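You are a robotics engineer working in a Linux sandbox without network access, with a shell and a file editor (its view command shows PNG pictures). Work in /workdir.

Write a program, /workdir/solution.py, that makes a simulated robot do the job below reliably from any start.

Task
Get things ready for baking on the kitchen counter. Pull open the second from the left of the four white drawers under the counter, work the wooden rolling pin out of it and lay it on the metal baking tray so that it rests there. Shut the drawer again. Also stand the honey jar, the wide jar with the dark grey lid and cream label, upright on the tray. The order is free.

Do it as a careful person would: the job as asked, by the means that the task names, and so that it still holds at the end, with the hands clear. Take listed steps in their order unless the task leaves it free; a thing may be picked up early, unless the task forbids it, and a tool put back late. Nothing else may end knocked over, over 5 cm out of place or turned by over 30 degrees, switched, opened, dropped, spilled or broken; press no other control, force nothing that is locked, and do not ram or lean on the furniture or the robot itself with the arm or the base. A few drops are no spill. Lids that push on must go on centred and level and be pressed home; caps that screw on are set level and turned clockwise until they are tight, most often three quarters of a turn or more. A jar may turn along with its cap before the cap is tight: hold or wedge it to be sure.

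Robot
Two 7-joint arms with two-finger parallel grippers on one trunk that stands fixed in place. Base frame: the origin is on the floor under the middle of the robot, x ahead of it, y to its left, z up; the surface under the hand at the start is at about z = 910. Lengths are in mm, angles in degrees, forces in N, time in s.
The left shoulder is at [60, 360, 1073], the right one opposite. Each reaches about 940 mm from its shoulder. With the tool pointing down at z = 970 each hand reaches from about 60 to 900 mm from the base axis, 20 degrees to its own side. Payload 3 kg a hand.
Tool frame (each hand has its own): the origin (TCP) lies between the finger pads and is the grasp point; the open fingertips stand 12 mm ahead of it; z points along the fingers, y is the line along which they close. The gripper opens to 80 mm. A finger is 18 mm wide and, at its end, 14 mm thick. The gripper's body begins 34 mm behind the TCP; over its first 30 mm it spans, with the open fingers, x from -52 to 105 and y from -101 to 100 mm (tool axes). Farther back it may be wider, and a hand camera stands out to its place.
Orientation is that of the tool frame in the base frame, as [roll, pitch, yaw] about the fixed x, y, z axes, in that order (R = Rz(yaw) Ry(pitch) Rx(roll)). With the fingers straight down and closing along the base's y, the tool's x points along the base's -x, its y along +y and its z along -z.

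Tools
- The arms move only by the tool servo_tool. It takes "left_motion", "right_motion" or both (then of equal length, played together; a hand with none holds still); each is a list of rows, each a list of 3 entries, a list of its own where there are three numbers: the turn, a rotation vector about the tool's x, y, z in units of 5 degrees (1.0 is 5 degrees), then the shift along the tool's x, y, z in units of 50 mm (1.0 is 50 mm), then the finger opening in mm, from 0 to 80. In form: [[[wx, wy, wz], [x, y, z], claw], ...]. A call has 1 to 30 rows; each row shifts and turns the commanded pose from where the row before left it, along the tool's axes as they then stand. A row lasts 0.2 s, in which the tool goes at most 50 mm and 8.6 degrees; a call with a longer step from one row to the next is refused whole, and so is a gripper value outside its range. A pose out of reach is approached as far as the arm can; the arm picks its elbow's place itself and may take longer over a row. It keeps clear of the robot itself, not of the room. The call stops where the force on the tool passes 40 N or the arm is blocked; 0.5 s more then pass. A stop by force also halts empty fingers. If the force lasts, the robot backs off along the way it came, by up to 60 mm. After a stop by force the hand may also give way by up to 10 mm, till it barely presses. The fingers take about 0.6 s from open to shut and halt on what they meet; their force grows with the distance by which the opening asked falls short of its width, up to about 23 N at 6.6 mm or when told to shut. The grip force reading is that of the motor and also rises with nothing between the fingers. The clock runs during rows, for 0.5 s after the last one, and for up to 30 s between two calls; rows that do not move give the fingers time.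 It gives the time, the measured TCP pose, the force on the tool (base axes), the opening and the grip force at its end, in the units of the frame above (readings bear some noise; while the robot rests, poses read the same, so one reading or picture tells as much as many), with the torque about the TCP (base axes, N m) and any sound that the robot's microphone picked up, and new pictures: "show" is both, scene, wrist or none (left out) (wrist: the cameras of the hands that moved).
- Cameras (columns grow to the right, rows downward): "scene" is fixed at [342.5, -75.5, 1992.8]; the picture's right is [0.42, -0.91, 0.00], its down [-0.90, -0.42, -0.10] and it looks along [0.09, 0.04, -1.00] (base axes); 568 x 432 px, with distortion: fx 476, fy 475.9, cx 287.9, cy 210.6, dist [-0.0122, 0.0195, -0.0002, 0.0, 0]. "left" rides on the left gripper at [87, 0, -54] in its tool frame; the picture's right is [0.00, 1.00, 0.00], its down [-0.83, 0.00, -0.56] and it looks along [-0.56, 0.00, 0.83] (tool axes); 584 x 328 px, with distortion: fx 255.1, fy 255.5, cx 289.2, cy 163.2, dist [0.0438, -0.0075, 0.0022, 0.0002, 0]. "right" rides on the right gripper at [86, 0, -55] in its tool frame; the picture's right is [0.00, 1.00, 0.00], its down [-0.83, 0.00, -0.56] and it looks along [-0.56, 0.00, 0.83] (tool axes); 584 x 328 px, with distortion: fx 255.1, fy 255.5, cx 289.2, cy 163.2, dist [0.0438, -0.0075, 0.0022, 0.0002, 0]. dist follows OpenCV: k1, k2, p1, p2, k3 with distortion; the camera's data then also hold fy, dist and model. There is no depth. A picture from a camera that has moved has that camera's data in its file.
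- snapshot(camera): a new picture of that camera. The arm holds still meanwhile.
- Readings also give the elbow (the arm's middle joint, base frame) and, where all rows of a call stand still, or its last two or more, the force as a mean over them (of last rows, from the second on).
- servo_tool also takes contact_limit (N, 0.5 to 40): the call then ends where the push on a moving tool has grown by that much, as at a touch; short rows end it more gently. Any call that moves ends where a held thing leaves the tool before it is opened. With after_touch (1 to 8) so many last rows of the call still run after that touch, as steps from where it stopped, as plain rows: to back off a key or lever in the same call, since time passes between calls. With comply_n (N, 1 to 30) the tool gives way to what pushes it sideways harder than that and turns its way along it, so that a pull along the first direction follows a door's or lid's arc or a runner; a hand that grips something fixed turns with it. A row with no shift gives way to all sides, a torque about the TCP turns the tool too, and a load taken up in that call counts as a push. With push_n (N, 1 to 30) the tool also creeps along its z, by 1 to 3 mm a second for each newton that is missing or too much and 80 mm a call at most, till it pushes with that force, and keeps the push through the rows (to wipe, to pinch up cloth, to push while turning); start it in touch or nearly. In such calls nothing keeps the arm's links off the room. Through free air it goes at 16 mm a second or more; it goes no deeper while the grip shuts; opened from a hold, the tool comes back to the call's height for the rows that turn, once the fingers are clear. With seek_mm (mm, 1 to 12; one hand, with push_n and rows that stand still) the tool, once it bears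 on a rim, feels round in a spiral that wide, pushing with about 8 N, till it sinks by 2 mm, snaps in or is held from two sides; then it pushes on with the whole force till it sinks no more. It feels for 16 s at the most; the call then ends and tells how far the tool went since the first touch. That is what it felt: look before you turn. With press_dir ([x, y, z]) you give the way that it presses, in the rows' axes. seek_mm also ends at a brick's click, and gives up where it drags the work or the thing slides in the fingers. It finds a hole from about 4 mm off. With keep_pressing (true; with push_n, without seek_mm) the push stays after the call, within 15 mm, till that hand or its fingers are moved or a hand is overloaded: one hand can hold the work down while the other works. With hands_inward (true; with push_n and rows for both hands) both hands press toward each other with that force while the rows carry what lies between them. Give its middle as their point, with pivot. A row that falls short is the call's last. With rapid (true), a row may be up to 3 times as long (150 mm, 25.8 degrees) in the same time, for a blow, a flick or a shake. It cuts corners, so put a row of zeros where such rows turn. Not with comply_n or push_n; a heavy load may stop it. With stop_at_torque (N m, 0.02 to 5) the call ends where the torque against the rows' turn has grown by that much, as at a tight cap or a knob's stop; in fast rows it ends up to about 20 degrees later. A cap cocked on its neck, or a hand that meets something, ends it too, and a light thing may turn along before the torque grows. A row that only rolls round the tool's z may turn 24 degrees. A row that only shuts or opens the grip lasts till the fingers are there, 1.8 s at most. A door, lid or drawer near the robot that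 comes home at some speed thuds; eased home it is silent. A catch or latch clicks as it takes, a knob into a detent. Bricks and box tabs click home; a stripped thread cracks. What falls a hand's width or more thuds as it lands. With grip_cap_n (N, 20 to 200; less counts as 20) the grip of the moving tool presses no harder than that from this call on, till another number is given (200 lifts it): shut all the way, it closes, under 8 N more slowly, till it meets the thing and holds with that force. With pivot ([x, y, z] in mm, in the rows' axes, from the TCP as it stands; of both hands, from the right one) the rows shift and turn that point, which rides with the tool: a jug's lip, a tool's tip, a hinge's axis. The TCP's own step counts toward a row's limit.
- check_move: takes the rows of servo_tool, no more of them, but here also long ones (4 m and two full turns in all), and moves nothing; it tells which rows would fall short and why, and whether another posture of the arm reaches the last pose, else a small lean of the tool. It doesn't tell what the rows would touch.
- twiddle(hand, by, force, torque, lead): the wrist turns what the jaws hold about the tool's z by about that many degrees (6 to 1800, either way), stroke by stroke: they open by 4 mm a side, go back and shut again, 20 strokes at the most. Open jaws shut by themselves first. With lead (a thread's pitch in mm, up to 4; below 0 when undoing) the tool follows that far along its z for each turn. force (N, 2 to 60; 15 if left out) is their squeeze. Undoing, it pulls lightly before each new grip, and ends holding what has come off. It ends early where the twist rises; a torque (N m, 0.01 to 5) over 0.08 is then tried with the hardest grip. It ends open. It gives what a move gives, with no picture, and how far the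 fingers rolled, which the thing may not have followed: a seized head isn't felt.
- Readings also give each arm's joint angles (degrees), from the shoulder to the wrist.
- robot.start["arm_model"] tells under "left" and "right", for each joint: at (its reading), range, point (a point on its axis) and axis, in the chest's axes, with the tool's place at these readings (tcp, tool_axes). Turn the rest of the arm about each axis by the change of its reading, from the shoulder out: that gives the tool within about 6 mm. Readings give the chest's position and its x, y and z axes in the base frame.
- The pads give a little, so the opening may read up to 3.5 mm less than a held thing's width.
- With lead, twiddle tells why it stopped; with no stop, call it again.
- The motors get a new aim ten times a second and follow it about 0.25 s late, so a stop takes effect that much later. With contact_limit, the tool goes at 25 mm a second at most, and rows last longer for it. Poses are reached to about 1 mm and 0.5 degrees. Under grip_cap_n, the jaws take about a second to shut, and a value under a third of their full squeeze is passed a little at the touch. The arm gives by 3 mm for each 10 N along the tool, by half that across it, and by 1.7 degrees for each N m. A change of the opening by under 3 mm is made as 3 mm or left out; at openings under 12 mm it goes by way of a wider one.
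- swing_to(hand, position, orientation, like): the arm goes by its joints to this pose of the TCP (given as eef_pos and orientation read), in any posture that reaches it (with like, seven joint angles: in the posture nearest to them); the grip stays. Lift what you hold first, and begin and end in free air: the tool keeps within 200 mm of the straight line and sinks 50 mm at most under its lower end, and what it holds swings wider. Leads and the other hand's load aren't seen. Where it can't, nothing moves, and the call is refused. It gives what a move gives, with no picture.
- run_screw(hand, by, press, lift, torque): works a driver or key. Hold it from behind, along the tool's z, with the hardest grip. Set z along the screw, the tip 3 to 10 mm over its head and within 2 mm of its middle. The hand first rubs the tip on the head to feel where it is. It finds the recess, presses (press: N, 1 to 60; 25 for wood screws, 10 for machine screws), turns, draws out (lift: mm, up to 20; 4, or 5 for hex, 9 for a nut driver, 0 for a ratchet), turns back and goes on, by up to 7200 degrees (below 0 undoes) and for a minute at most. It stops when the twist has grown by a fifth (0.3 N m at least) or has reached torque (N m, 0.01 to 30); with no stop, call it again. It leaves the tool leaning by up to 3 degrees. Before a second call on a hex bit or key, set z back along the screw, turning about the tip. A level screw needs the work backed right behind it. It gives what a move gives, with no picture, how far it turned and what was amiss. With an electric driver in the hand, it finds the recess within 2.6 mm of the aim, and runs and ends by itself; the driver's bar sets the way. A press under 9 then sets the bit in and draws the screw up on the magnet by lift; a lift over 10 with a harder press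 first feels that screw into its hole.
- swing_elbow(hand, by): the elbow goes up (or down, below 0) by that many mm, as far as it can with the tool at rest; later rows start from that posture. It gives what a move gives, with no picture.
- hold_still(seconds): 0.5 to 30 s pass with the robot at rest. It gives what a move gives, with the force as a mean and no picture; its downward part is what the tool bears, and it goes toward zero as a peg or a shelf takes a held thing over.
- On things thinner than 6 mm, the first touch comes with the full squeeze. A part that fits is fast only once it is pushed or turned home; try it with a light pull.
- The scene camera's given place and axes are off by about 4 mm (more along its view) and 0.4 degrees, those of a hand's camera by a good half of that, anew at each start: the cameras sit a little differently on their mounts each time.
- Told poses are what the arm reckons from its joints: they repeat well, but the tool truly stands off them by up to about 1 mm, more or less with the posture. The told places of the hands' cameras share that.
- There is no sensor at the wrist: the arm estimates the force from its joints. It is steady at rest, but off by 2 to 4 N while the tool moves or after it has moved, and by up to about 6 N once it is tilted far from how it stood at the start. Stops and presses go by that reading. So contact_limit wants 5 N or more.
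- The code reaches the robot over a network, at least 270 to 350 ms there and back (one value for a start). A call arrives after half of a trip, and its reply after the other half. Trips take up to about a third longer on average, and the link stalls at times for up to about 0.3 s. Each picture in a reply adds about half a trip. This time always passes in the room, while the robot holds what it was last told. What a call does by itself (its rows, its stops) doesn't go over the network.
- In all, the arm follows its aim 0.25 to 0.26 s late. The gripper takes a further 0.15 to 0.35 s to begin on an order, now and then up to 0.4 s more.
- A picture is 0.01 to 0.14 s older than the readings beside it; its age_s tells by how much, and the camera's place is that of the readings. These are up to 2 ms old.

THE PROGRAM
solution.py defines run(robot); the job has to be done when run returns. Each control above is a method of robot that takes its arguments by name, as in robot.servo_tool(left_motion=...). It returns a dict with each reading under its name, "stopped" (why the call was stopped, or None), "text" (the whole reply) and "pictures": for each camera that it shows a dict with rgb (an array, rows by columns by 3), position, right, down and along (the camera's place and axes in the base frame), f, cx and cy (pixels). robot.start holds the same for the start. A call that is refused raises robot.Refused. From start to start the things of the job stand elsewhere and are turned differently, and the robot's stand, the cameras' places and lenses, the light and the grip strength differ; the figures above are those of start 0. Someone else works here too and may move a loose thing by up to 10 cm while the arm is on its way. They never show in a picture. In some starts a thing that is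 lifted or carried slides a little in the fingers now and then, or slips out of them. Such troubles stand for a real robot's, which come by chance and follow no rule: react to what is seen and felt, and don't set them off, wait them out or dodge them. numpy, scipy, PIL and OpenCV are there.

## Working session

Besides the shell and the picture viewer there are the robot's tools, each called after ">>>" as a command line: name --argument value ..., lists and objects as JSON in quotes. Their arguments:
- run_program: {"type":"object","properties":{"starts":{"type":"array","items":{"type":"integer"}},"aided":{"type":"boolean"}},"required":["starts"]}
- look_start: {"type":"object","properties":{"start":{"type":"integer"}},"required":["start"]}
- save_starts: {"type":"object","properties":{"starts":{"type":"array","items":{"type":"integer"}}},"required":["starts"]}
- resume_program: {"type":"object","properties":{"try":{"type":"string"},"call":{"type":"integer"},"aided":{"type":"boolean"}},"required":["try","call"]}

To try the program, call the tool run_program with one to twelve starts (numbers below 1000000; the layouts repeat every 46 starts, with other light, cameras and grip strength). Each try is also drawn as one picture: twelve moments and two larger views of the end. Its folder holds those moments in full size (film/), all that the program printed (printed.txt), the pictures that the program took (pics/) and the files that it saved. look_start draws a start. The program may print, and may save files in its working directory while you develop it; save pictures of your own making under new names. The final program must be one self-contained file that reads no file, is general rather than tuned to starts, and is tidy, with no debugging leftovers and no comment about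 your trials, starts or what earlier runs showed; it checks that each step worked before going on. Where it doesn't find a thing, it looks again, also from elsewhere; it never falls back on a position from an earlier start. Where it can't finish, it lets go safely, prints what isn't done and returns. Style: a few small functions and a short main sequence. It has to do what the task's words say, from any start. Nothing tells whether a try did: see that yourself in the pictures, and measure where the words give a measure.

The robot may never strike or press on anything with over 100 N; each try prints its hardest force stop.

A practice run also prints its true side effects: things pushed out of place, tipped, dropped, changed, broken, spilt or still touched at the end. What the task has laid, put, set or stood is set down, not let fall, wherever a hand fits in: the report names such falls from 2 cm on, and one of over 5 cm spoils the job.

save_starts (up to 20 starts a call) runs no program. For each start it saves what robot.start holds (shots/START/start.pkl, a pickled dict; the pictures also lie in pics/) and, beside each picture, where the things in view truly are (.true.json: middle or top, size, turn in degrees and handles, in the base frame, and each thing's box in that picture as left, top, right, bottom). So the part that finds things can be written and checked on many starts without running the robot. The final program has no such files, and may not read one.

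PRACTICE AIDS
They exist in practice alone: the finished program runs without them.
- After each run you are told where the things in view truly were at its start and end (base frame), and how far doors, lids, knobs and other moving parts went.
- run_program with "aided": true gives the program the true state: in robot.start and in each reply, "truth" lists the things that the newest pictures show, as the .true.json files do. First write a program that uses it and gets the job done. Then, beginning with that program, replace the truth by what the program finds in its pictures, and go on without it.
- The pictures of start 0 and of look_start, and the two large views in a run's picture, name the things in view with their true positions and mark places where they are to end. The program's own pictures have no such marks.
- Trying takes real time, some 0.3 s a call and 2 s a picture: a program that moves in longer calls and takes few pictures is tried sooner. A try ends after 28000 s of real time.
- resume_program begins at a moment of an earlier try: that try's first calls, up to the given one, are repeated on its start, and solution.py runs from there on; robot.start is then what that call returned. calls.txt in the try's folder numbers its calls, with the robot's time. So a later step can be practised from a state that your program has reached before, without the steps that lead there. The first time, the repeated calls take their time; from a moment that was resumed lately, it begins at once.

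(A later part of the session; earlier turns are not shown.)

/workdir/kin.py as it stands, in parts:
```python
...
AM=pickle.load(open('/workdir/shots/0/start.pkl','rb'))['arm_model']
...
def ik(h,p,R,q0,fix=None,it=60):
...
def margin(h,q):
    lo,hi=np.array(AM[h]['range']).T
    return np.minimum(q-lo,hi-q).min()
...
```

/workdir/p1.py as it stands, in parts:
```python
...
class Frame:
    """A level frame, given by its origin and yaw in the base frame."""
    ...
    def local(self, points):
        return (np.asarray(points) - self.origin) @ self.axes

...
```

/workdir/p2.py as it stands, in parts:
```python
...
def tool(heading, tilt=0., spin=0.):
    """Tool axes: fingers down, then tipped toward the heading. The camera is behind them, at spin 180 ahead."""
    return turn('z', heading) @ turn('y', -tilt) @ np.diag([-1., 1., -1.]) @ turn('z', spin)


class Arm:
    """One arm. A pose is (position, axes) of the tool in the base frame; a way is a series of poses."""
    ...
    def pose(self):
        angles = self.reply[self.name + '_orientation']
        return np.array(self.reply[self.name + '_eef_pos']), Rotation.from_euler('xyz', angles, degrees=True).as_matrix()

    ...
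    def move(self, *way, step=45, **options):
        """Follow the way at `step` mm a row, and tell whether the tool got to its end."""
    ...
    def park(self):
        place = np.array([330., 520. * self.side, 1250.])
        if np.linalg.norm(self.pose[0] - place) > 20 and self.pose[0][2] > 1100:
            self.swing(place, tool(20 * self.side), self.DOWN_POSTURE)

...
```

>>> resume_program --try "011_start0" --call 77 --aided true

```text
start 0: the program ran to its end; ended at 182 s after 15 calls; force stops 0; side effects: rolling pin was dropped, not set down; rolling pin was let fall 13 cm into its place; picture: runs/012_start0/film.png
truly, at the start (base frame, mm): second counter drawer middle [671.0, 163.0, 731.0], slid to 0.0 (shut 0.0, open 370.0); baking tray middle [623.0, 52.0, 922.0], turned -44.0 degrees; jar of honey middle [864.0, -160.0, 962.0], turned 19.0 degrees; rice cooker lid middle [840.0, -440.0, 1135.0], turned -90.0 degrees; rice cooker lever middle [683.0, -462.0, 974.0], slid to -0.0 (shut 0.0, open 16.0); rice cooker pot middle [840.0, -440.0, 1033.0], turned -90.0 degrees; rice cooker middle [834.0, -441.0, 1005.0], turned -82.0 degrees; jug of lemonade middle [943.0, 290.0, 995.0], turned 110.0 degrees
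truly, at the end (base frame, mm): second counter drawer middle [378.0, 163.0, 731.0], slid to 292.9 (shut 0.0, open 370.0); rolling pin middle [303.0, 105.0, 830.0], turned 59.0 degrees; baking tray middle [627.0, 46.0, 922.0], turned -43.0 degrees; jar of honey middle [728.0, 24.0, 966.0], turned 61.0 degrees; rice cooker lid middle [840.0, -440.0, 1135.0], turned -90.0 degrees; rice cooker pot middle [840.0, -440.0, 1033.0], turned -90.0 degrees
truly, parts that move: second counter drawer slides from 0 (shut) to 370 (open) mm: 0 at the start, 0 to 293.6 on the way, 292.9 at the end; rice cooker lever slides from 0 (shut) to 16 (open) mm: -0 at the start, -0 to -0 on the way, -0 at the end; third counter drawer slides from 0 (shut) to 370 (open) mm: 0 at the start, 0 to 0 on the way, 0 at the end; first counter drawer slides from 0 (shut) to 370 (open) mm: 0 at the start, 0 to 0 on the way, 0 at the end; second counter door turns from 0 (shut) to 100 (open) degrees: 0 at the start, 0 to 0 on the way, 0 at the end
[246.5 163.3 852.6] 45.3 [1.0, -0.1, -6.9] [0.13, 0.23, -0.05] {'name': 'rolling pin', 'centre': [280.0, 163.0, 829.0], 'size': [46.0, 360.0, 46.0], 'yaw': 105.0, 'tilt': 40, 'foot_top_z': [709.0, 948.0]} [623.0, 52.0, 922.0]
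True
[248.  162.7 880.2] 45.3 [0.1, 1.1, -5.2] [-0.34, 0.18, 0.11] {'name': 'rolling pin', 'centre': [283.0, 163.0, 858.0], 'size': [46.0, 360.0, 46.0], 'yaw': 103.0, 'tilt': 38, 'foot_top_z': [746.0, 971.0]} [623.0, 52.0, 922.0]
True
[248.1 163.2 919.9] 45.3 [-0.5, -1.0, -4.4] [0.07, 0.12, 0.42] {'name': 'rolling pin', 'centre': [284.0, 164.0, 900.0], 'size': [46.0, 360.0, 46.0], 'yaw': 102.0, 'tilt': 36, 'foot_top_z': [797.0, 1003.0]} [623.0, 52.0, 922.0]
True
[247.8 163.6 960.4] 45.3 [-0.5, -2.3, -4.3] [0.21, 0.04, 0.06] {'name': 'rolling pin', 'centre': [285.0, 163.0, 943.0], 'size': [46.0, 360.0, 46.0], 'yaw': 101.0, 'tilt': 34, 'foot_top_z': [848.0, 1037.0]} [623.0, 52.0, 922.0]
True
[248.3 162.8 991.5] 45.3 [0.8, -0.3, -5.2] [0.11, 0.28, -0.01] {'name': 'rolling pin', 'centre': [286.0, 163.0, 975.0], 'size': [46.0, 360.0, 46.0], 'yaw': 100.0, 'tilt': 32, 'foot_top_z': [888.0, 1063.0]} [623.0, 52.0, 922.0]
True
[280.7 135.  991.3] 45.6 [-14.8, 4.5, -3.1] [0.04, 0.7, 0.2] {'name': 'rolling pin', 'centre': [314.0, 127.0, 970.0], 'size': [46.0, 360.0, 46.0], 'yaw': 88.0, 'tilt': 36, 'foot_top_z': [864.0, 1076.0]} [627.0, 46.0, 922.0]
False
[325.6 104.4 994.7] 21.6 [-0.8, 0.6, -0.5] [-0.25, -0.11, 0.19] {'name': 'rolling pin', 'centre': [303.0, 105.0, 830.0], 'size': [46.0, 360.0, 46.0], 'yaw': 59.0, 'tilt': 10, 'foot_top_z': [775.0, 884.0]} [627.0, 46.0, 922.0]
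True
[358.   76.  992.2] 0.0 [1.3, -2.2, 0.3] [0.23, 0.08, -0.07] {'name': 'rolling pin', 'centre': [303.0, 105.0, 830.0], 'size': [46.0, 360.0, 46.0], 'yaw': 59.0, 'tilt': 10, 'foot_top_z': [775.0, 884.0]} [627.0, 46.0, 922.0]
```

```bash
cd /workdir && python lg.py 011_start33 0 40; echo ...; python lg.py 011_start33 92 140 | cut -c1-170
```

```text
1 R locate_cabinet 3 [290 -300 1130] [-180 8 -180] F [0 1 0] gap 80
2 L locate_cabinet 6 [290 300 1130] [180 8 180] F [1 2 2] gap 80
3 snap R locate_cabinet (drawer [660 -359 731] 0) (tray [521 -380 922] 140 0) (jar [567 -686 962] 147 0)
4 snap L locate_cabinet
  # cabinet 0.48 1.28
5 R aim 10 [269 -269 1138] [180 2 135] F [1 -1 -1] gap 80
6 L aim 12 [500 161 1162] [180 16 135] F [-1 2 0] gap 80
7 snap R locate_cabinet
8 snap L locate_cabinet
  # cabinet 0.77 1.36
9 swing L [park] 18 [330 520 1250] [180 0 -160] F [0 -1 0] gap 80
10 R aim 20 [437 -352 1255] [-180 -1 135] F [-2 1 -1] gap 80
11 snap R survey
12 R aim 21 [458 -443 1274] [180 11 135] F [-2 1 -2] gap 80
13 snap R survey
14 R aim 25 [296 -606 1273] [180 11 135] F [-2 0 -1] gap 80
15 snap R survey
  # jar 0.87
  # tray 0.82
  # cooker 0.56
16 L aim 30 [559 64 1323] [-180 17 85] F [0 1 0] gap 80
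17 swing R [pick_jar] 35 [424 -594 1241] [-180 -58 -33] F [-2 0 -1] gap 80
18 snap R follow_jar
  # jar 0.94
  # heading -32.86 -32.86 25.91
20 R pick_jar 38 [505 -648 1049] [179 -58 -32] F [-2 1 1] gap 80
21 snap R follow_jar
  # jar 0.99
22 R pick_jar 41 [531 -665 1029] [-180 -58 -33] F [-3 1 1] gap 80
stand_jar: the hand met something on its way to the jar
23 R withdraw 44 [453 -615 1201] [-179 -57 -33] F [-4 0 0] gap 80
24 swing R [park] 49 [330 -520 1250] [180 0 160] F [-1 0 -1] gap 80
25 swing L [park] 51 [329 521 1250] [-180 0 -160] F [1 -1 1] gap 80
26 R aim 53 [438 -351 1254] [180 -1 135] F [-2 1 -1] gap 80
27 snap R survey
28 R aim 55 [459 -445 1275] [-180 11 135] F [-2 1 0] gap 80
29 snap R survey
30 R aim 58 [294 -606 1273] [180 11 135] F [-2 0 0] gap 80
31 snap R survey
  # jar 0.88
  # tray 0.83
  # cooker 0.56
32 L aim 63 [554 59 1323] [-180 16 84] F [-1 0 0] gap 80
33 swing R [pick_jar] 67 [423 -594 1241] [-180 -58 -33] F [-3 -1 1] gap 80
34 snap R follow_jar
  # jar 0.93
  # heading -32.8 -32.8 26.54
36 R pick_jar 71 [506 -647 1050] [180 -58 -32] F [-3 1 0] gap 80
37 snap R follow_jar
  # jar 0.98
38 R pick_jar 74 [539 -670 1023] [-179 -57 -34] F [-4 0 0] gap 80
stand_jar: the hand met something on its way to the jar
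39 R withdraw 77 [460 -620 1200] [-179 -57 -34] F [-2 -1 -2] gap 80
40 swing R [park] 82 [329 -520 1250] [180 0 160] F [0 0 -1] gap 80
...
92 R see_pin_in_drawer 192 [406 -105 1001] [180 -10 135] F [-2 2 -1] gap 66
93 snap R see_pin_in_drawer (drawer [429 -129 731] 326) (pin [474 -175 724] -116 19) (tray [521 -380 922] 140 0) (jar [567 -686 962] 147 0)
94 R see_pin_in_drawer 194 [406 -105 889] [-180 0 135] F [-2 1 0] gap 66
95 snap R see_pin_in_drawer
  # pin 272.5 -1.5 724.0 19.14 0.0 0.83
96 R take_pin 197 [438 -155 758] [-174 0 154] F [-2 0 0] gap 66
97 R take_pin 200 [438 -159 726] [-173 0 154] F [-3 1 0] gap 66
98 R [g take_pin] 202 [437 -159 727] [-173 0 154] F [-3 1 0] gap 45
99 R take_pin 206 [422 -121 729] [180 -1 135] F [-3 1 -4] gap 45
100 R [g take_pin] 208 [422 -122 729] [180 0 135] F [-3 0 0] gap 60
101 R see_pin_in_drawer 210 [407 -105 1000] [180 -10 135] F [-1 0 -1] gap 66
102 snap R see_pin_in_drawer (pin [445 -156 724] -134 9) (tray [521 -381 922] 139 0)
103 R see_pin_in_drawer 212 [405 -105 890] [-180 0 135] F [0 2 2] gap 66
104 snap R see_pin_in_drawer
  # pin 237.5 -9.0 724.0 0.36 0.0 0.77
105 R take_pin 215 [444 -151 759] [-176 0 135] F [-2 0 2] gap 66
106 R take_pin 218 [442 -154 727] [-176 0 135] F [-2 1 1] gap 66
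107 R [g take_pin] 220 [442 -154 727] [-176 0 135] F [-3 1 1] gap 45
108 R take_pin 221 [449 -148 727] [180 0 135] F [-2 1 -3] gap 45
109 R lay_pin 228 [415 -115 832] [180 -11 135] F [-1 0 -6] gap 45
110 R lay_pin 232 [350 -50 852] [180 -11 135] F [-1 1 -5] gap 45
111 R lay_pin 235 [408 -187 991] [-180 0 139] F [-2 3 -4] gap 45
112 R lay_pin 238 [541 -339 992] [180 0 139] F [-3 1 -5] gap 45
113 snap L tray_has_moved (pin [544 -340 988] -130 13) (tray [525 -395 922] 136 0)
  # tray 0.41 0.26
114 R lay_pin 243 [842 -205 991] [180 0 136] F [-3 0 -5] gap 45
lay_pin: the R arm was stopped short
115 R let_go 247 [842 -205 939] [-180 0 136] F [0 3 -2] gap 45 stopped in row 16 (R hand): touch
116 R [g let_go] 248 [842 -205 939] [180 0 136] F [0 3 1] gap 63
117 R withdraw 250 [840 -205 1005] [180 0 136] F [-3 1 -2] gap 63
118 swing L [park] 252 [330 520 1250] [-180 0 -160] F [1 0 0] gap 80
119 check L pin_plan row 1 8 9 (row 1: meets other arm; 36 mm and 3°; no clear posture reaches the last pose from here)
120 check R pin_plan row 8 9 (row 8: the arm is stretched; 171 mm and 0°; no clear posture reaches the last pose from here)
121 check L pin_plan row 1 8 9 (row 1: meets other arm; 36 mm and 3°; no clear posture reaches the last pose from here)
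122 check R pin_plan row 8 9 (row 8: the arm is stretched; 103 mm and 0°; no clear posture reaches the last pose from here)
lay_pin: the tray is out of reach with the pin
123 R withdraw 255 [837 -206 1015] [180 0 136] F [-1 2 0] gap 80
125 L slide_by_edge 261 [280 20 848] [180 0 135] F [2 1 0] gap 0
126 L slide_by_edge 263 [284 18 814] [-180 0 135] F [2 0 1] gap 0
127 L slide_by_edge 267 [442 -140 814] [-180 0 135] F [-1 2 1] gap 0
128 L slide_by_edge 270 [428 -129 931] [180 0 135] F [0 0 -1] gap 0
129 snap L slide_by_edge (drawer [576 -275 731] 120) (pin [845 -205 936] -134 9)
  # opening 114.87 0.97
130 check R slide_by_knob (row 1: meets other arm; 124 mm and 0°; no clear posture reaches the last pose from here)
131 check L slide_by_knob  mm and 0°; no clear posture reaches the last pose from here; it does with the tool turned by [-11 11 0]° about the base axes)
132 check R slide_by_knob (row 1: meets other arm; 124 mm and 0°; no clear posture reaches the last pose from here)
133 check L slide_by_knob  mm and 0°; no clear posture reaches the last pose from here; it does with the tool turned by [-11 11 0]° about the base axes)
134 check R slide_by_knob (row 1: meets other arm; 124 mm and 0°; no clear posture reaches the last pose from here)
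135 check L slide_by_knob  mm and 0°; no clear posture reaches the last pose from here; it does with the tool turned by [-11 11 0]° about the base axes)
shut_drawer: the knob is out of reach
136 R withdraw 273 [835 -206 1025] [180 0 136] F [-1 0 -2] gap 80
137 L [g let_go] 274 [428 -129 930] [180 0 135] F [0 0 0] gap 18
138 L withdraw 276 [428 -129 1003] [180 0 135] F [2 1 -1] gap 18
139 check R slide_by_knob (row 1: meets other arm; 227 mm and 0°; no clear posture reaches the last pose from here)
140 check L slide_by_knob  mm and 0°; no clear posture reaches the last pose from here; it does with the tool turned by [-11 11 0]° about the base axes)
```

View /workdir/runs/011_start33/film.png

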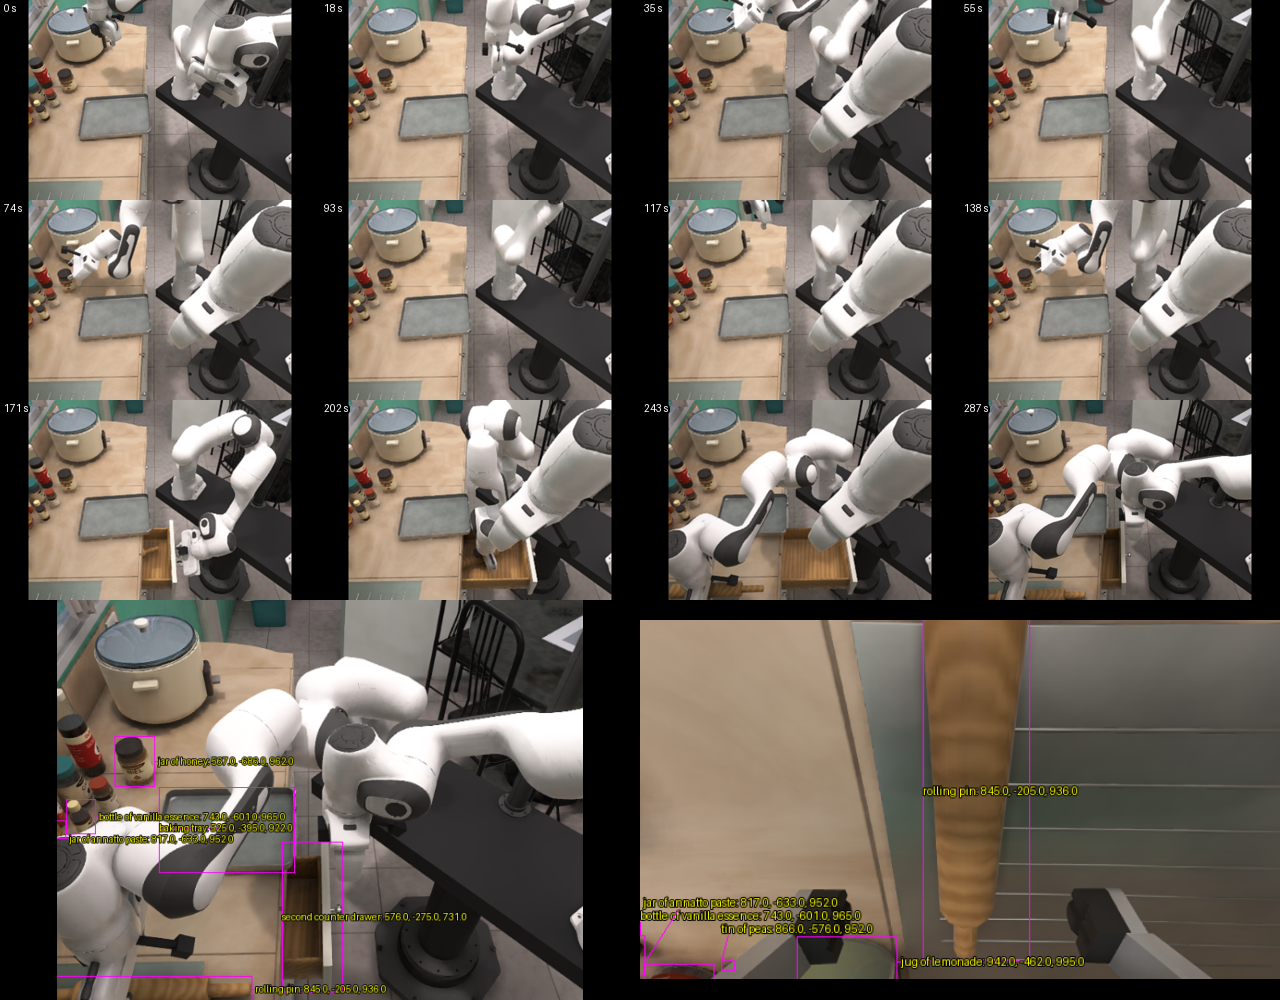

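```bash
cd /workdir && grep -E "^(22|38) " runs/011_start33/log.txt | cut -c1-400; python lg.py 011_start1 9 42; python lg.py 011_start1 95 122 | cut -c1-150; cat > e8.py <<'EOF'

def run(robot):
    T = {t['name']: t for t in robot.start['truth']}
    a, b = Arm(robot, 'right'), Arm(robot, 'left')
    a.park(); b.park()
    cab = Frame(568, 112, 0)
    a.claw = 66
    a.move((cab(-110, 100, 1100), tool(0)))
    for z in (868, 845, 815, 790, 760, 726, 705):
        a.move((cab(-80, 100, z), tool(0)))
        a.move((cab(-5, 100, z), tool(0)), step=2, contact_limit=7)
        print(z, 910 - z, cab.local(a.pose[0]).round(1), a.reply['right_contact_force'], a.reply['right_joint angles'], bool(a.reply['stopped']))
        a.move((cab(-80, 100, z), tool(0)))
    print(a.reply['text'])
EOF
cat p1.py p2.py e8.py > solution.py
```

```text
22 servo right pick_jar:546 41.2 [530.8, -665.1, 1029.3] [-179.7, -57.5, -33.1] F [-2.6, 1.4, 1.1] gap 80.0  
38 servo right pick_jar:546 74.1 [538.6, -670.2, 1023.0] [-179.2, -57.0, -33.5] F [-4.5, 0.2, 0.0] gap 80.0  
9 swing R [park] 17 [329 -520 1250] [180 0 160] F [0 0 0] gap 80
10 L aim 21 [692 67 1250] [-180 0 -142] F [0 1 0] gap 80
11 snap L survey (drawer [748 271 731] 0) (tray [810 75 922] -49 0) (jar [916 319 962] 48 0)
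12 L aim 23 [731 99 1282] [180 16 -149] F [1 1 3] gap 80
13 snap L survey
14 L aim 25 [698 24 1294] [180 23 -168] F [2 3 1] gap 80
15 snap L survey
  # jar 0.93
  # tray 0.88
  # cooker 0.37
16 R aim 29 [636 -283 1316] [180 14 -114] F [0 -2 -1] gap 80
17 swing L [pick_jar] 36 [739 322 1241] [-180 -58 -4] F [0 -2 1] gap 80
18 snap L follow_jar
  # jar 0.98
  # heading -2.82 -2.82 292.76
20 L pick_jar 39 [851 322 1049] [-180 -58 -2] F [0 0 2] gap 80
21 snap L follow_jar
  # jar 0.98
22 L pick_jar 44 [913 317 1005] [-180 -58 -3] F [-1 -1 2] gap 80
23 L [g pick_jar] 46 [913 318 1006] [180 -58 -2] F [-1 0 2] gap 68
24 L pick_jar 48 [855 319 1051] [-180 -58 -3] F [-1 -1 1] gap 0 stopped in row 7 (L hand): the held thing L the tool
stand_jar: the L arm was stopped short
25 L [g let_go] 50 [856 320 1050] [-180 -58 -3] F [-2 -1 3] gap 18
26 L withdraw 52 [762 324 1200] [-180 -58 -3] F [0 0 4] gap 18
27 swing R [park] 55 [330 -520 1250] [180 0 160] F [1 -1 -2] gap 80
28 swing L [park] 60 [330 520 1250] [-180 0 -160] F [2 1 0] gap 18
29 L aim 64 [694 81 1254] [180 0 -142] F [-1 1 0] gap 80
30 snap L survey (jar [900 317 962] 45 0)
31 L aim 66 [731 98 1280] [-180 15 -149] F [0 0 0] gap 80
32 snap L survey
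33 L aim 68 [696 24 1296] [-180 24 -168] F [1 2 2] gap 80
34 snap L survey
  # jar 0.94
  # tray 0.87
  # cooker 0.38
35 R aim 73 [634 -285 1320] [-180 14 -114] F [2 -3 0] gap 80
36 swing L [pick_jar] 79 [724 322 1241] [180 -58 -3] F [-1 -1 1] gap 80
37 snap L follow_jar
  # jar 0.98
  # heading -3.01 -3.01 289.15
39 L pick_jar 83 [835 320 1051] [-180 -58 -3] F [-1 -1 2] gap 80
40 snap L follow_jar
  # jar 0.98
41 L pick_jar 87 [898 316 1005] [-180 -58 -4] F [-2 -3 2] gap 80
42 L [g pick_jar] 89 [898 316 1005] [-180 -58 -4] F [-2 -3 2] gap 68
95 snap R slide_by_edge (drawer [668 191 731] 113) (pin [782 37 946] 41 9) (tray [810 75 922] -49 0) (jar [788 179 966] 31 0)
  # opening 116.62 0.93
96 check L slide_by_knob (row 1: meets other arm; 167 mm and 59°; no clear posture reaches the last pose from here)
97 check R slide_by_knob row 1 2 8 9 (row 1: meets other arm; 210 mm and 0°; no clear posture reaches the last pose from here)
98 check L slide_by_knob (row 1: meets other arm; 167 mm and 59°; no clear posture reaches the last pose from here)
99 check R slide_by_knob row 1 2 8 9 (row 1: meets other arm; 210 mm and 0°; no clear posture reaches the last pose from here)
100 check L slide_by_knob (row 1: meets other arm; 167 mm and 59°; no clear posture reaches the last pose from here)
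101 check R slide_by_knob row 1 2 4 6 7 8 9 (row 1: meets other arm; 210 mm and 0°; no clear posture reaches the last pose from here)
shut_drawer: the knob is out of reach
102 R [g let_go] 218 [522 43 930] [180 0 -134] F [1 -1 -1] gap 18
103 R withdraw 219 [522 43 930] [180 0 -134] F [1 -1 -1] gap 18
104 L withdraw 220 [774 44 1060] [180 0 131] F [2 2 -1] gap 58
105 check L slide_by_knob (row 1: meets other arm; 164 mm and 59°; no clear posture reaches the last pose from here)
106 check R slide_by_knob row 1 2 9 (row 1: meets other arm; 204 mm and 0°; no clear posture reaches the last pose from here)
107 check L slide_by_knob (row 1: meets other arm; 164 mm and 59°; no clear posture reaches the last pose from here)
108 check R slide_by_knob row 1 2 9 (row 1: meets other arm; 204 mm and 0°; no clear posture reaches the last pose from here)
109 check L slide_by_knob (row 1: meets other arm; 164 mm and 59°; no clear posture reaches the last pose from here)
110 check R slide_by_knob row 1 2 4 6 7 9 (row 1: meets other arm; 204 mm and 0°; no clear posture reaches the last pose from here)
shut_drawer: the knob is out of reach
111 R withdraw 224 [522 43 936] [180 0 -134] F [0 -4 1] gap 80
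112 L withdraw 225 [773 44 1065] [180 0 131] F [1 0 0] gap 80
113 check L slide_by_knob (row 1: meets other arm; 163 mm and 59°; no clear posture reaches the last pose from here)
114 check R slide_by_knob row 1 2 4 6 7 9 (row 1: meets other arm; 203 mm and 0°; no clear posture reaches the last pose from here)
115 check L slide_by_knob (row 1: meets other arm; 163 mm and 59°; no clear posture reaches the last pose from here)
116 check R slide_by_knob row 1 2 9 (row 1: meets other arm; 203 mm and 0°; no clear posture reaches the last pose from here)
117 check L slide_by_knob (row 1: meets other arm; 163 mm and 59°; no clear posture reaches the last pose from here)
118 check R slide_by_knob row 1 2 4 6 7 9 (row 1: meets other arm; 203 mm and 0°; no clear posture reaches the last pose from here)
shut_drawer: the knob is out of reach
119 R withdraw 228 [522 43 937] [180 0 -134] F [1 -3 -1] gap 80
120 L withdraw 229 [773 46 1070] [180 0 131] F [2 0 0] gap 80
121 R withdraw 230 [522 44 946] [180 0 -134] F [1 -1 0] gap 80
122 L withdraw 231 [772 45 1073] [180 0 131] F [2 0 0] gap 80
```

>>> run_program --starts '[5]' --aided true

```text
start 5: the program ran to its end; ended at 67 s after 25 calls; force stops 0; side effects: none; picture: runs/013_start5/film.png
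truly, at the start (base frame, mm): second counter drawer middle [771.0, 112.0, 731.0], slid to 0.2 (shut 0.0, open 370.0); baking tray middle [738.0, 16.0, 922.0], turned 154.0 degrees; jar of honey middle [919.0, -210.0, 962.0], turned 128.0 degrees
truly, at the end (base frame, mm): second counter drawer middle [771.0, 112.0, 731.0], slid to 0.2 (shut 0.0, open 370.0); baking tray middle [738.0, 16.0, 922.0], turned 154.0 degrees; jar of honey middle [919.0, -210.0, 962.0], turned 128.0 degrees; first counter drawer middle [771.0, 426.0, 731.0], slid to 0.0 (shut 0.0, open 370.0); second counter door middle [599.0, 113.0, 355.0], turned to 0.0 degrees (shut 0.0, open 100.0); first counter door middle [599.0, 426.0, 355.0], turned to 0.0 degrees (shut 0.0, open 100.0); aluminium pot middle [772.0, 393.0, 424.0], turned -90.0 degrees
truly, parts that move: second counter drawer slides from 0 (shut) to 370 (open) mm: 0.2 at the start, 0.2 to 0.2 on the way, 0.2 at the end; first counter drawer slides from 0 (shut) to 370 (open) mm: 0 at the start, 0 to 0 on the way, 0 at the end; second counter door turns from 0 (shut) to 100 (open) degrees: 0 at the start, 0 to 0 on the way, 0 at the end; first counter door turns from 0 (shut) to 100 (open) degrees: 0 at the start, 0 to 0 on the way, 0 at the end
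868 42 [-10.4 101.1 868.3] [-3.9, 0.8, -0.4] [23.7, 60.2, 41.0, 67.6, -38.9, 65.3, 65.7] True
845 65 [-44.1 100.3 844.5] [-3.4, 0.2, 0.3] [22.7, 58.1, 40.8, 76.1, -39.8, 60.2, 69.7] True
815 95 [-43.8 100.2 815.7] [-2.4, -0.2, -0.4] [24.3, 60.1, 38.3, 75.6, -39.7, 57.6, 69.6] True
790 120 [-43.7 100.1 789.7] [-2.5, 0.9, 0.3] [25.7, 62.1, 35.9, 74.9, -39.3, 55.2, 69.4] True
760 150 [-43.8 100.3 759.8] [-2.2, 1.5, -0.6] [27.5, 64.9, 33.6, 73.0, -38.7, 53.3, 68.8] True
726 184 [-34.3 100.4 726.2] [-2.8, 1.9, 1.0] [29.6, 69.1, 30.7, 68.8, -38.3, 51.2, 67.6] True
705 205 [-35.8  99.7 705.5] [-3.2, 0.9, 0.7] [31.1, 71.5, 29.0, 66.6, -36.9, 50.6, 66.8] True
clock: 66.4
left_eef_pos: [331.1, 519.7, 1250.1]
left_orientation: [179.9, 0.0, -160.0]
left_contact_force: [1.9, 0.8, -1.5]
left_wrist_torque: [-0.13, 0.08, 0.19]
left_finger_gap: 80.2
left_gripper_force: 0.1
left_joint angles: [-23.0, -43.1, -4.8, 130.8, -3.4, 92.2, -6.6]
left_elbow: [-86.0, 305.0, 1360.0]
right_eef_pos: [488.3, 211.5, 704.3]
right_orientation: [-180.0, -0.2, -179.8]
right_contact_force: [-0.7, -0.3, 0.2]
right_wrist_torque: [-0.15, -0.16, 0.05]
right_finger_gap: 66.1
right_gripper_force: 0.3
right_joint angles: [31.1, 66.7, 28.8, 76.9, -37.7, 46.0, 71.4]
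right_elbow: [312.9, -161.2, 1132.0]
right joints allow a turn about the tool's z of: [80.0, -290.0]
chest position: [0.3, -0.2, 1073.2]
chest axes: [[1.0, 0.0, -0.0002], [0.0, 1.0, 0.0002], [0.0002, -0.0002, 1.0]]
```

```bash
cd /workdir && cat > e9.py <<'EOF'

def run(robot):
    a = Arm(robot, 'right')
    p, R = a.pose
    print(a.reply['right_joint angles'])
    for _ in range(2):
        a.move((p + 72 * R[:, 2], R), step=5, contact_limit=7)
        print('\n'.join(l for l in a.reply['text'].split('\n') if not l.startswith(('left_', 'chest'))), list(a.reply))
EOF
cat p1.py p2.py e9.py > solution.py; python lg.py 011_start6 14 110 | grep -v "park\|aim\|survey\|# tray\|# cooker" | cut -c1-150
```

```text
14 swing R [pick_jar] 31 [762 -228 1241] [-180 -58 11] F [4 -2 0] gap 80
15 snap R follow_jar (drawer [771 162 731] 0) (tray [740 80 922] 118 0) (jar [933 -201 962] 151 0)
  # jar 0.89
  # heading 10.54 -37.46 4.71
17 R pick_jar 35 [880 -158 1050] [180 -58 -38] F [-2 0 -1] gap 80
18 snap R follow_jar
  # jar 0.97
19 R pick_jar 40 [932 -200 1005] [180 -58 -38] F [0 -2 -1] gap 80
20 R [g pick_jar] 42 [932 -200 1005] [-180 -58 -38] F [-2 -2 0] gap 67
21 R pick_jar 44 [892 -168 1050] [-180 -58 -37] F [0 -1 0] gap 0 stopped in row 6 (R hand): the held thing L the tool
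stand_jar: the R arm was stopped short
22 R [g let_go] 46 [892 -169 1050] [-180 -58 -37] F [0 -1 0] gap 18
23 R withdraw 49 [818 -113 1200] [-180 -58 -37] F [0 -1 0] gap 18
  # jar 0.8
34 swing R [pick_jar] 76 [763 -224 1242] [-180 -58 11] F [3 -1 0] gap 18
35 snap R follow_jar
  # jar 0.9
  # heading 10.82 -37.18 11.08
37 R pick_jar 80 [882 -153 1049] [180 -58 -37] F [0 -2 -1] gap 80
38 snap R follow_jar (jar [881 -150 962] 148 0)
  # jar 0.07
stand_jar: the jar is not where it was
39 R withdraw 83 [807 -97 1201] [180 -58 -37] F [0 0 -3] gap 80
  # jar 0.79
50 swing R [pick_jar] 110 [716 -190 1241] [-180 -58 15] F [2 -1 2] gap 80
51 snap R follow_jar
  # jar 0.89
  # heading 14.56 14.56 15.48
53 R pick_jar 113 [815 -164 1049] [-180 -58 14] F [2 -1 1] gap 80
54 snap R follow_jar
  # jar 0.98
55 R pick_jar 118 [877 -149 1006] [180 -58 15] F [4 -1 1] gap 80
56 R [g pick_jar] 120 [877 -150 1006] [180 -58 15] F [4 -2 1] gap 67
57 R pick_jar 122 [838 -158 1050] [-180 -58 14] F [2 -1 1] gap 25 stopped in row 6 (R hand): the held thing L the tool
stand_jar: the R arm was stopped short
58 R [g let_go] 124 [838 -158 1050] [-180 -58 14] F [2 -2 1] gap 43
59 R withdraw 126 [748 -181 1200] [-180 -58 14] F [4 -2 0] gap 43
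  # jar 0.79
70 swing R [pick_jar] 156 [716 -187 1241] [-180 -58 15] F [2 -2 0] gap 43
71 snap R follow_jar
  # jar 0.9
  # heading 14.74 14.74 16.68
73 R pick_jar 159 [816 -161 1051] [-180 -58 15] F [3 0 1] gap 80
74 snap R follow_jar
  # jar 0.98
75 R pick_jar 164 [879 -146 1005] [180 -58 15] F [4 0 1] gap 80
76 R [g pick_jar] 166 [879 -146 1004] [-180 -58 14] F [5 0 1] gap 67
77 R pick_jar 168 [811 -163 1050] [180 -58 15] F [2 -1 -3] gap 67
  # heading 26.67 26.67 182.65
79 R put_jar 171 [831 28 1049] [180 -58 27] F [3 -2 -2] gap 67
80 snap L tray_has_moved (jar [834 29 1008] 162 0)
81 R set_down 177 [830 27 1008] [180 -58 27] F [2 0 -1] gap 67 stopped in row 23 (R hand): touch
82 R [g put_jar] 179 [830 27 1008] [180 -58 27] F [3 0 2] gap 80
83 R put_jar 181 [777 1 1051] [180 -58 26] F [3 -2 1] gap 80
84 snap R follow_jar (jar [833 29 966] 163 0)
  # jar 0.78
85 R withdraw 184 [694 -42 1200] [180 -58 26] F [3 -1 1] gap 80
  # knob L -15.0
89 L slide_by_knob 198 [488 154 804] [162 48 166] F [1 -2 0] gap 56
90 snap L slide_by_knob
  # front 1.26 -1.26 0.0 2.82
91 L slide_by_knob 203 [568 165 760] [153 55 157] F [0 -4 -1] gap 56
92 L [g slide_by_knob] 205 [568 162 759] [153 55 156] F [1 -9 -3] gap 25
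93 L slide_by_knob 209 [424 162 760] [160 41 167] F [0 -21 0] gap 25
94 L [g slide_by_knob] 211 [424 162 760] [160 41 167] F [-1 -4 0] gap 56
95 L slide_by_knob 212 [419 160 803] [164 34 171] F [0 -2 -1] gap 56
96 L slide_by_knob 215 [417 166 1140] [-180 0 180] F [0 -3 -1] gap 56
97 check L slide_by_edge row 4 (row 4: meets robots body; 10 mm and 0°; other)
98 check R slide_by_edge 0 mm and 4°; no clear posture reaches the last pose from here; it does with the tool turned by [-15 0 0]° about the base axes
open_drawer: the drawers edge is out of reach
101 L slide_by_edge 225 [490 166 849] [180 0 180] F [1 -1 0] gap 0
102 L slide_by_edge 228 [492 166 814] [180 0 180] F [0 0 0] gap 0
103 L slide_by_edge 233 [264 167 813] [180 0 180] F [3 0 0] gap 0
104 L slide_by_edge 235 [282 167 931] [180 0 179] F [-1 -1 1] gap 0
105 snap L slide_by_edge (drawer [417 162 731] 354) (pin [501 105 724] 78 20)
  # opening 352.37 0.97
106 check R pin_plan row 5 6 (row 5: meets other arm; 35 mm and 0°; other)
  # pin plan L 0.0
109 L see_pin_in_drawer 242 [383 167 999] [-180 -10 -180] F [2 -2 -1] gap 66
110 snap L see_pin_in_drawer
```

>>> resume_program --try "011_start33" --call 21

```text
start 33: the program ran to its end; ended at 44 s after 2 calls; force stops 0; side effects: none; picture: runs/014_start33/film.png
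truly, at the start (base frame, mm): second counter drawer middle [660.0, -359.0, 731.0], slid to 0.0 (shut 0.0, open 370.0); baking tray middle [521.0, -380.0, 922.0], turned 140.0 degrees; jar of honey middle [567.0, -686.0, 962.0], turned 147.0 degrees; rice cooker lid middle [354.0, -905.0, 1135.0], turned -135.0 degrees; rice cooker lever middle [227.0, -810.0, 974.0], slid to -0.0 (shut 0.0, open 16.0); rice cooker pot middle [354.0, -905.0, 1033.0], turned -135.0 degrees; cumin jar middle [672.0, -643.0, 955.0], turned -120.0 degrees; rice cooker middle [349.0, -901.0, 1005.0], turned -127.0 degrees; bottle of soy sauce middle [637.0, -792.0, 1027.0], turned -120.0 degrees; jar of instant coffee middle [714.0, -714.0, 972.0], turned -120.0 degrees; bottle of vanilla essence middle [743.0, -601.0, 965.0], turned -120.0 degrees; third counter drawer middle [437.0, -582.0, 731.0], slid to 0.0 (shut 0.0, open 370.0)
truly, at the end (base frame, mm): second counter drawer middle [660.0, -359.0, 731.0], slid to 0.0 (shut 0.0, open 370.0); baking tray middle [521.0, -380.0, 922.0], turned 140.0 degrees; jar of honey middle [567.0, -686.0, 962.0], turned 147.0 degrees; cumin jar middle [672.0, -643.0, 955.0], turned -120.0 degrees; bottle of soy sauce middle [637.0, -792.0, 1027.0], turned -120.0 degrees; jar of instant coffee middle [714.0, -714.0, 972.0], turned -120.0 degrees; bottle of vanilla essence middle [743.0, -601.0, 965.0], turned -120.0 degrees; bottle of chilli sauce middle [778.0, -693.0, 985.0], turned -120.0 degrees; jar of annatto paste middle [817.0, -633.0, 952.0], turned -120.0 degrees; rice cooker pot middle [354.0, -905.0, 1033.0], turned -135.0 degrees; rice cooker middle [349.0, -901.0, 1005.0], turned -127.0 degrees; rice cooker lid middle [354.0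, -905.0, 1135.0], turned -135.0 degrees; third counter drawer middle [437.0, -582.0, 731.0], slid to 0.0 (shut 0.0, open 370.0); tin of peas middle [866.0, -576.0, 952.0], turned -120.0 degrees; jug of lemonade middle [942.0, -462.0, 995.0], turned 65.0 degrees
truly, parts that move: second counter drawer slides from 0 (shut) to 370 (open) mm: 0 at the start, 0 to 0 on the way, 0 at the end; rice cooker lever slides from 0 (shut) to 16 (open) mm: -0 at the start, -0 to -0 on the way, -0 at the end; third counter drawer slides from 0 (shut) to 370 (open) mm: 0 at the start, 0 to 0 on the way, 0 at the end
[-79.6, -4.6, 44.8, 157.0, -6.2, -32.0, -173.3]
clock: 42.0
right_eef_pos: [546.4, -675.2, 1021.4]
right_orientation: [179.6, -57.4, -32.5]
right_contact_force: [-3.0, 1.2, -1.1]
right_wrist_torque: [-0.01, -0.14, 0.29]
right_finger_gap: 80.0
right_gripper_force: 0.0
right_joint angles: [-35.9, 7.8, 3.2, 147.9, 0.8, -33.1, -181.1]
right_elbow: [163.0, -429.0, 1374.9]
right hand out of reach, approached as far as the arm can: row 13 (row 13: joint 6 at its end (1 is at the shoulder); short by 6.0 mm and 1.0 degrees)
right joints allow a turn about the tool's z of: [310.0, -30.0] ['stopped', 'text', 'clock', 'left_eef_pos', 'left_orientation', 'left_contact_force', 'left_wrist_torque', 'left_finger_gap', 'left_gripper_force', 'left_joint angles', 'left_elbow', 'right_eef_pos', 'right_orientation', 'right_contact_force', 'right_wrist_torque', 'right_finger_gap', 'right_gripper_force', 'right_joint angles', 'right_elbow', 'right hand out of reach, approached as far as the arm can', "right joints allow a turn about the tool's z of", 'chest position', 'chest axes', 'pictures']
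clock: 43.7
right_eef_pos: [556.7, -680.6, 1013.0]
right_orientation: [179.9, -56.9, -32.7]
right_contact_force: [-3.7, 1.1, -1.1]
right_wrist_torque: [-0.03, -0.14, 0.28]
right_finger_gap: 80.0
right_gripper_force: 0.0
right_joint angles: [-35.6, 10.3, 3.1, 145.6, 1.0, -32.8, -181.3]
right_elbow: [173.9, -436.0, 1369.2]
right joints allow a turn about the tool's z of: [0.0, 0.0] ['stopped', 'text', 'clock', 'left_eef_pos', 'left_orientation', 'left_contact_force', 'left_wrist_torque', 'left_finger_gap', 'left_gripper_force', 'left_joint angles', 'left_elbow', 'right_eef_pos', 'right_orientation', 'right_contact_force', 'right_wrist_torque', 'right_finger_gap', 'right_gripper_force', 'right_joint angles', 'right_elbow', "right joints allow a turn about the tool's z of", 'chest position', 'chest axes', 'pictures']
```

```bash
cd /workdir && cat > e9.py <<'EOF'

def run(robot):
    a = Arm(robot, 'right'); a.claw = 0
    p, R = a.pose
    for dz, back in ((5, 0), (12, 0), (20, 0), (30, 0), (45, 0), (45, 20), (45, 45), (45, 70)):
        ok = a.move((p + [-back * .8, back * .6, dz], R), step=3)
        r = robot.snapshot(camera='right'); T = {t['name']: t for t in r['truth']}
        print(dz, back, r['clock'], a.gap, a.reply['right_gripper_force'], a.reply['right_contact_force'], a.reply['stopped'], T['jar of honey']['centre'], T['jar of honey']['tilt'])
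EOF
cat p1.py p2.py e9.py > solution.py; cat > t15.py <<'EOF'
from kin import *
np.set_printoptions(precision=0,suppress=True,linewidth=150)
print(np.array(AM['right']['range']).T)
def T(h,t,s): 
    from scipy.spatial.transform import Rotation as R
    return R.from_euler('z',h,degrees=True).as_matrix()@R.from_euler('y',-t,degrees=True).as_matrix()@np.diag([-1.,1,-1])@R.from_euler('z',s,degrees=True).as_matrix()
for dh in (0,-30):
  for d in range(450,1001,50):
    row=[]
    for tilt in (0,15,25,35,45,58):
        q=ik('right',np.array([60+d,-360,1005.]),T(dh,tilt,180),(0,10,0,100,0,20,-180),fix=2 if dh==0 else None,it=150)
        q2=ik('right',np.array([60+d,-360,1050.]),T(dh,tilt,180),(0,10,0,100,0,20,-180),fix=2 if dh==0 else None,it=150)
        row.append('   --   ' if q is None or q2 is None else f'{min(margin("right",q),margin("right",q2)):3.0f}/{q[5]:4.0f}')
    print(dh,d,*row)
EOF
python t15.py
```

```text
[[-164.  -99. -164.    6. -164.  -33. -209.]
 [ 164.   99.  164.  174.  164.  179.  119.]]
0 450  29/  49  21/  29  14/  15   9/  -2   5/ -19    --   
0 500  29/  50  29/  30  23/  15  18/  -1  14/ -19    --   
0 550  29/  52  29/  31  29/  16  27/  -0  16/ -17    --   
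0 600  29/  55  29/  33  29/  18  29/   2  19/ -14    --   
0 650  29/  59  29/  36  29/  21  29/   5  22/ -11   2/ -31
0 700  29/  64  29/  40  29/  25  29/   9  26/  -7   6/ -27
0 750  29/  72  29/  46  29/  29  29/  13  29/  -2  11/ -22
0 800    --     29/  53  29/  35  29/  19  29/   3  17/ -16
0 850    --       --     29/  44  29/  26  29/  10  24/  -9
0 900    --       --       --     29/  39  29/  20  29/  -1
0 950    --       --       --       --       --       --   
0 1000    --       --       --       --       --       --   
-30 450  32/  49  23/  33  18/  24  16/  17  16/  16  17/  27
-30 500  41/  50  32/  34  27/  24  26/  19  26/  19  26/  29
-30 550  51/  52  41/  35  36/  25  35/  20  35/  20  34/  29
-30 600  58/  55  51/  37  46/  27  43/  20  43/  19  43/  26
-30 650  58/  59  62/  40  56/  29  53/  20  49/  16  51/  18
-30 700  58/  64  65/  44  65/  32  55/  22  47/  14  35/   2
-30 750  55/  72  63/  49  69/  36  58/  25  48/  15  34/   1
-30 800    --     55/  57  59/  42  61/  29  51/  18  38/   5
-30 850    --       --     43/  52  51/  37  52/  24  43/  10
-30 900    --       --       --       --     37/  35  37/  19
-30 950    --       --       --       --       --       --   
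-30 1000    --       --       --       --       --       --   
```

>>> resume_program --try "011_start6" --call 20 --aided true

```text
start 6: the program crashed; ended at 44 s after 2 calls; force stops 0; side effects: honey is still touched; picture: runs/015_start6/film.png
truly, at the start (base frame, mm): second counter drawer middle [771.0, 162.0, 731.0], slid to 0.0 (shut 0.0, open 370.0); baking tray middle [740.0, 80.0, 922.0], turned 118.0 degrees; jar of honey middle [933.0, -201.0, 962.0], turned 151.0 degrees; rice cooker lever middle [783.0, -462.0, 974.0], slid to -0.0 (shut 0.0, open 16.0)
truly, at the end (base frame, mm): second counter drawer middle [771.0, 162.0, 731.0], slid to 0.0 (shut 0.0, open 370.0); baking tray middle [740.0, 80.0, 922.0], turned 118.0 degrees; jar of honey middle [933.0, -201.0, 966.0], turned 151.0 degrees; bottle of soy sauce middle [1060.0, -160.0, 1027.0], turned -75.0 degrees; cumin jar middle [980.0, -30.0, 955.0], turned -75.0 degrees; jar of instant coffee middle [1060.0, -50.0, 972.0], turned -75.0 degrees; rice cooker pot middle [940.0, -440.0, 1033.0], turned -90.0 degrees; rice cooker middle [934.0, -441.0, 1005.0], turned -82.0 degrees; bottle of vanilla essence middle [1000.0, 50.0, 965.0], turned -75.0 degrees; rice cooker lid middle [940.0, -440.0, 1135.0], turned -90.0 degrees; bottle of chilli sauce middle [1090.0, 10.0, 985.0], turned -75.0 degrees; rice cooker lever middle [783.0, -462.0, 974.0], slid to -0.0 (shut 0.0, open 16.0); jar of annatto paste middle [1075.0, 80.0, 952.0], turned -75.0 degrees; third counter drawer middle [771.0, -153.0, 731.0], slid to 0.0 (shut 0.0, open 370.0); tin of peas middle [1070.0, 155.0, 952.0], turned -75.0 degrees; fourth counter drawer middle [771.0, -467.0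, 731.0], slid to 0.0 (shut 0.0, open 370.0)
truly, parts that move: second counter drawer slides from 0 (shut) to 370 (open) mm: 0 at the start, 0 to 0 on the way, 0 at the end; rice cooker lever slides from 0 (shut) to 16 (open) mm: -0 at the start, -0 to -0 on the way, -0 at the end; third counter drawer slides from 0 (shut) to 370 (open) mm: 0 at the start, 0 to 0 on the way, 0 at the end; fourth counter drawer slides from 0 (shut) to 370 (open) mm: 0 at the start, 0 to 0 on the way, 0 at the end
Traceback (most recent call last):
  File "solution.py", line 406, in run
    print(dz, back, r['clock'], a.gap, a.reply['right_gripper_force'], a.reply['right_contact_force'], a.reply['stopped'], T['jar of honey']['centre'], T['jar of honey']['tilt'])
                    ~^^^^^^^^^
KeyError: 'clock'
```

```bash
cd /workdir && sed -i "s/r\['clock'\]/a.reply['clock']/" e9.py && cat p1.py p2.py e9.py > solution.py
```

```text
(no output)
```

>>> resume_program --try "011_start6" --call 20 --aided true

```text
start 6: the program ran to its end; ended at 61 s after 16 calls; force stops 0; side effects: honey is still touched; picture: runs/016_start6/film.png
truly, at the start (base frame, mm): second counter drawer middle [771.0, 162.0, 731.0], slid to 0.0 (shut 0.0, open 370.0); baking tray middle [740.0, 80.0, 922.0], turned 118.0 degrees; jar of honey middle [933.0, -201.0, 962.0], turned 151.0 degrees; rice cooker lever middle [783.0, -462.0, 974.0], slid to -0.0 (shut 0.0, open 16.0)
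truly, at the end (base frame, mm): second counter drawer middle [771.0, 162.0, 731.0], slid to 0.0 (shut 0.0, open 370.0); baking tray middle [740.0, 80.0, 922.0], turned 118.0 degrees; jar of honey middle [878.0, -159.0, 1008.0], turned 151.0 degrees; bottle of soy sauce middle [1060.0, -160.0, 1027.0], turned -75.0 degrees; cumin jar middle [980.0, -30.0, 955.0], turned -75.0 degrees; jar of instant coffee middle [1060.0, -50.0, 972.0], turned -75.0 degrees; bottle of vanilla essence middle [1000.0, 50.0, 965.0], turned -75.0 degrees; bottle of chilli sauce middle [1090.0, 10.0, 985.0], turned -75.0 degrees; rice cooker pot middle [940.0, -440.0, 1033.0], turned -90.0 degrees; rice cooker middle [934.0, -441.0, 1005.0], turned -82.0 degrees; rice cooker lid middle [940.0, -440.0, 1135.0], turned -90.0 degrees; jar of annatto paste middle [1075.0, 80.0, 952.0], turned -75.0 degrees; rice cooker lever middle [783.0, -462.0, 974.0], slid to -0.0 (shut 0.0, open 16.0); third counter drawer middle [771.0, -153.0, 731.0], slid to 0.0 (shut 0.0, open 370.0); tin of peas middle [1070.0, 155.0, 952.0], turned -75.0 degrees
truly, parts that move: second counter drawer slides from 0 (shut) to 370 (open) mm: 0 at the start, 0 to 0 on the way, 0 at the end; rice cooker lever slides from 0 (shut) to 16 (open) mm: -0 at the start, -0 to -0 on the way, -0 at the end; third counter drawer slides from 0 (shut) to 370 (open) mm: 0 at the start, 0 to 0 on the way, 0 at the end; fourth counter drawer slides from 0 (shut) to 370 (open) mm: 0 at the start, 0 to 0 on the way, 0 at the end
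5 0 43.5 67.2 38.7 [0.1, -1.3, -4.4] None [933.0, -201.0, 966.0] 0
12 0 45.3 67.2 38.7 [-0.1, -1.3, -5.2] None [934.0, -200.0, 975.0] 0
20 0 47.2 67.2 38.5 [-0.1, -1.6, -4.8] None [934.0, -201.0, 983.0] 0
30 0 49.2 67.2 38.9 [-1.0, -1.4, -3.9] None [934.0, -201.0, 992.0] 0
45 0 51.7 67.2 38.3 [-0.6, -1.1, -5.1] None [934.0, -201.0, 1007.0] 0
45 20 54.3 67.2 38.9 [0.5, -0.8, -4.1] None [917.0, -188.0, 1008.0] 0
45 45 57.1 67.2 39.1 [-0.8, -0.9, -5.5] None [898.0, -174.0, 1007.0] 0
45 70 60.2 67.2 39.3 [1.3, -2.4, -4.3] None [878.0, -159.0, 1008.0] 0
```

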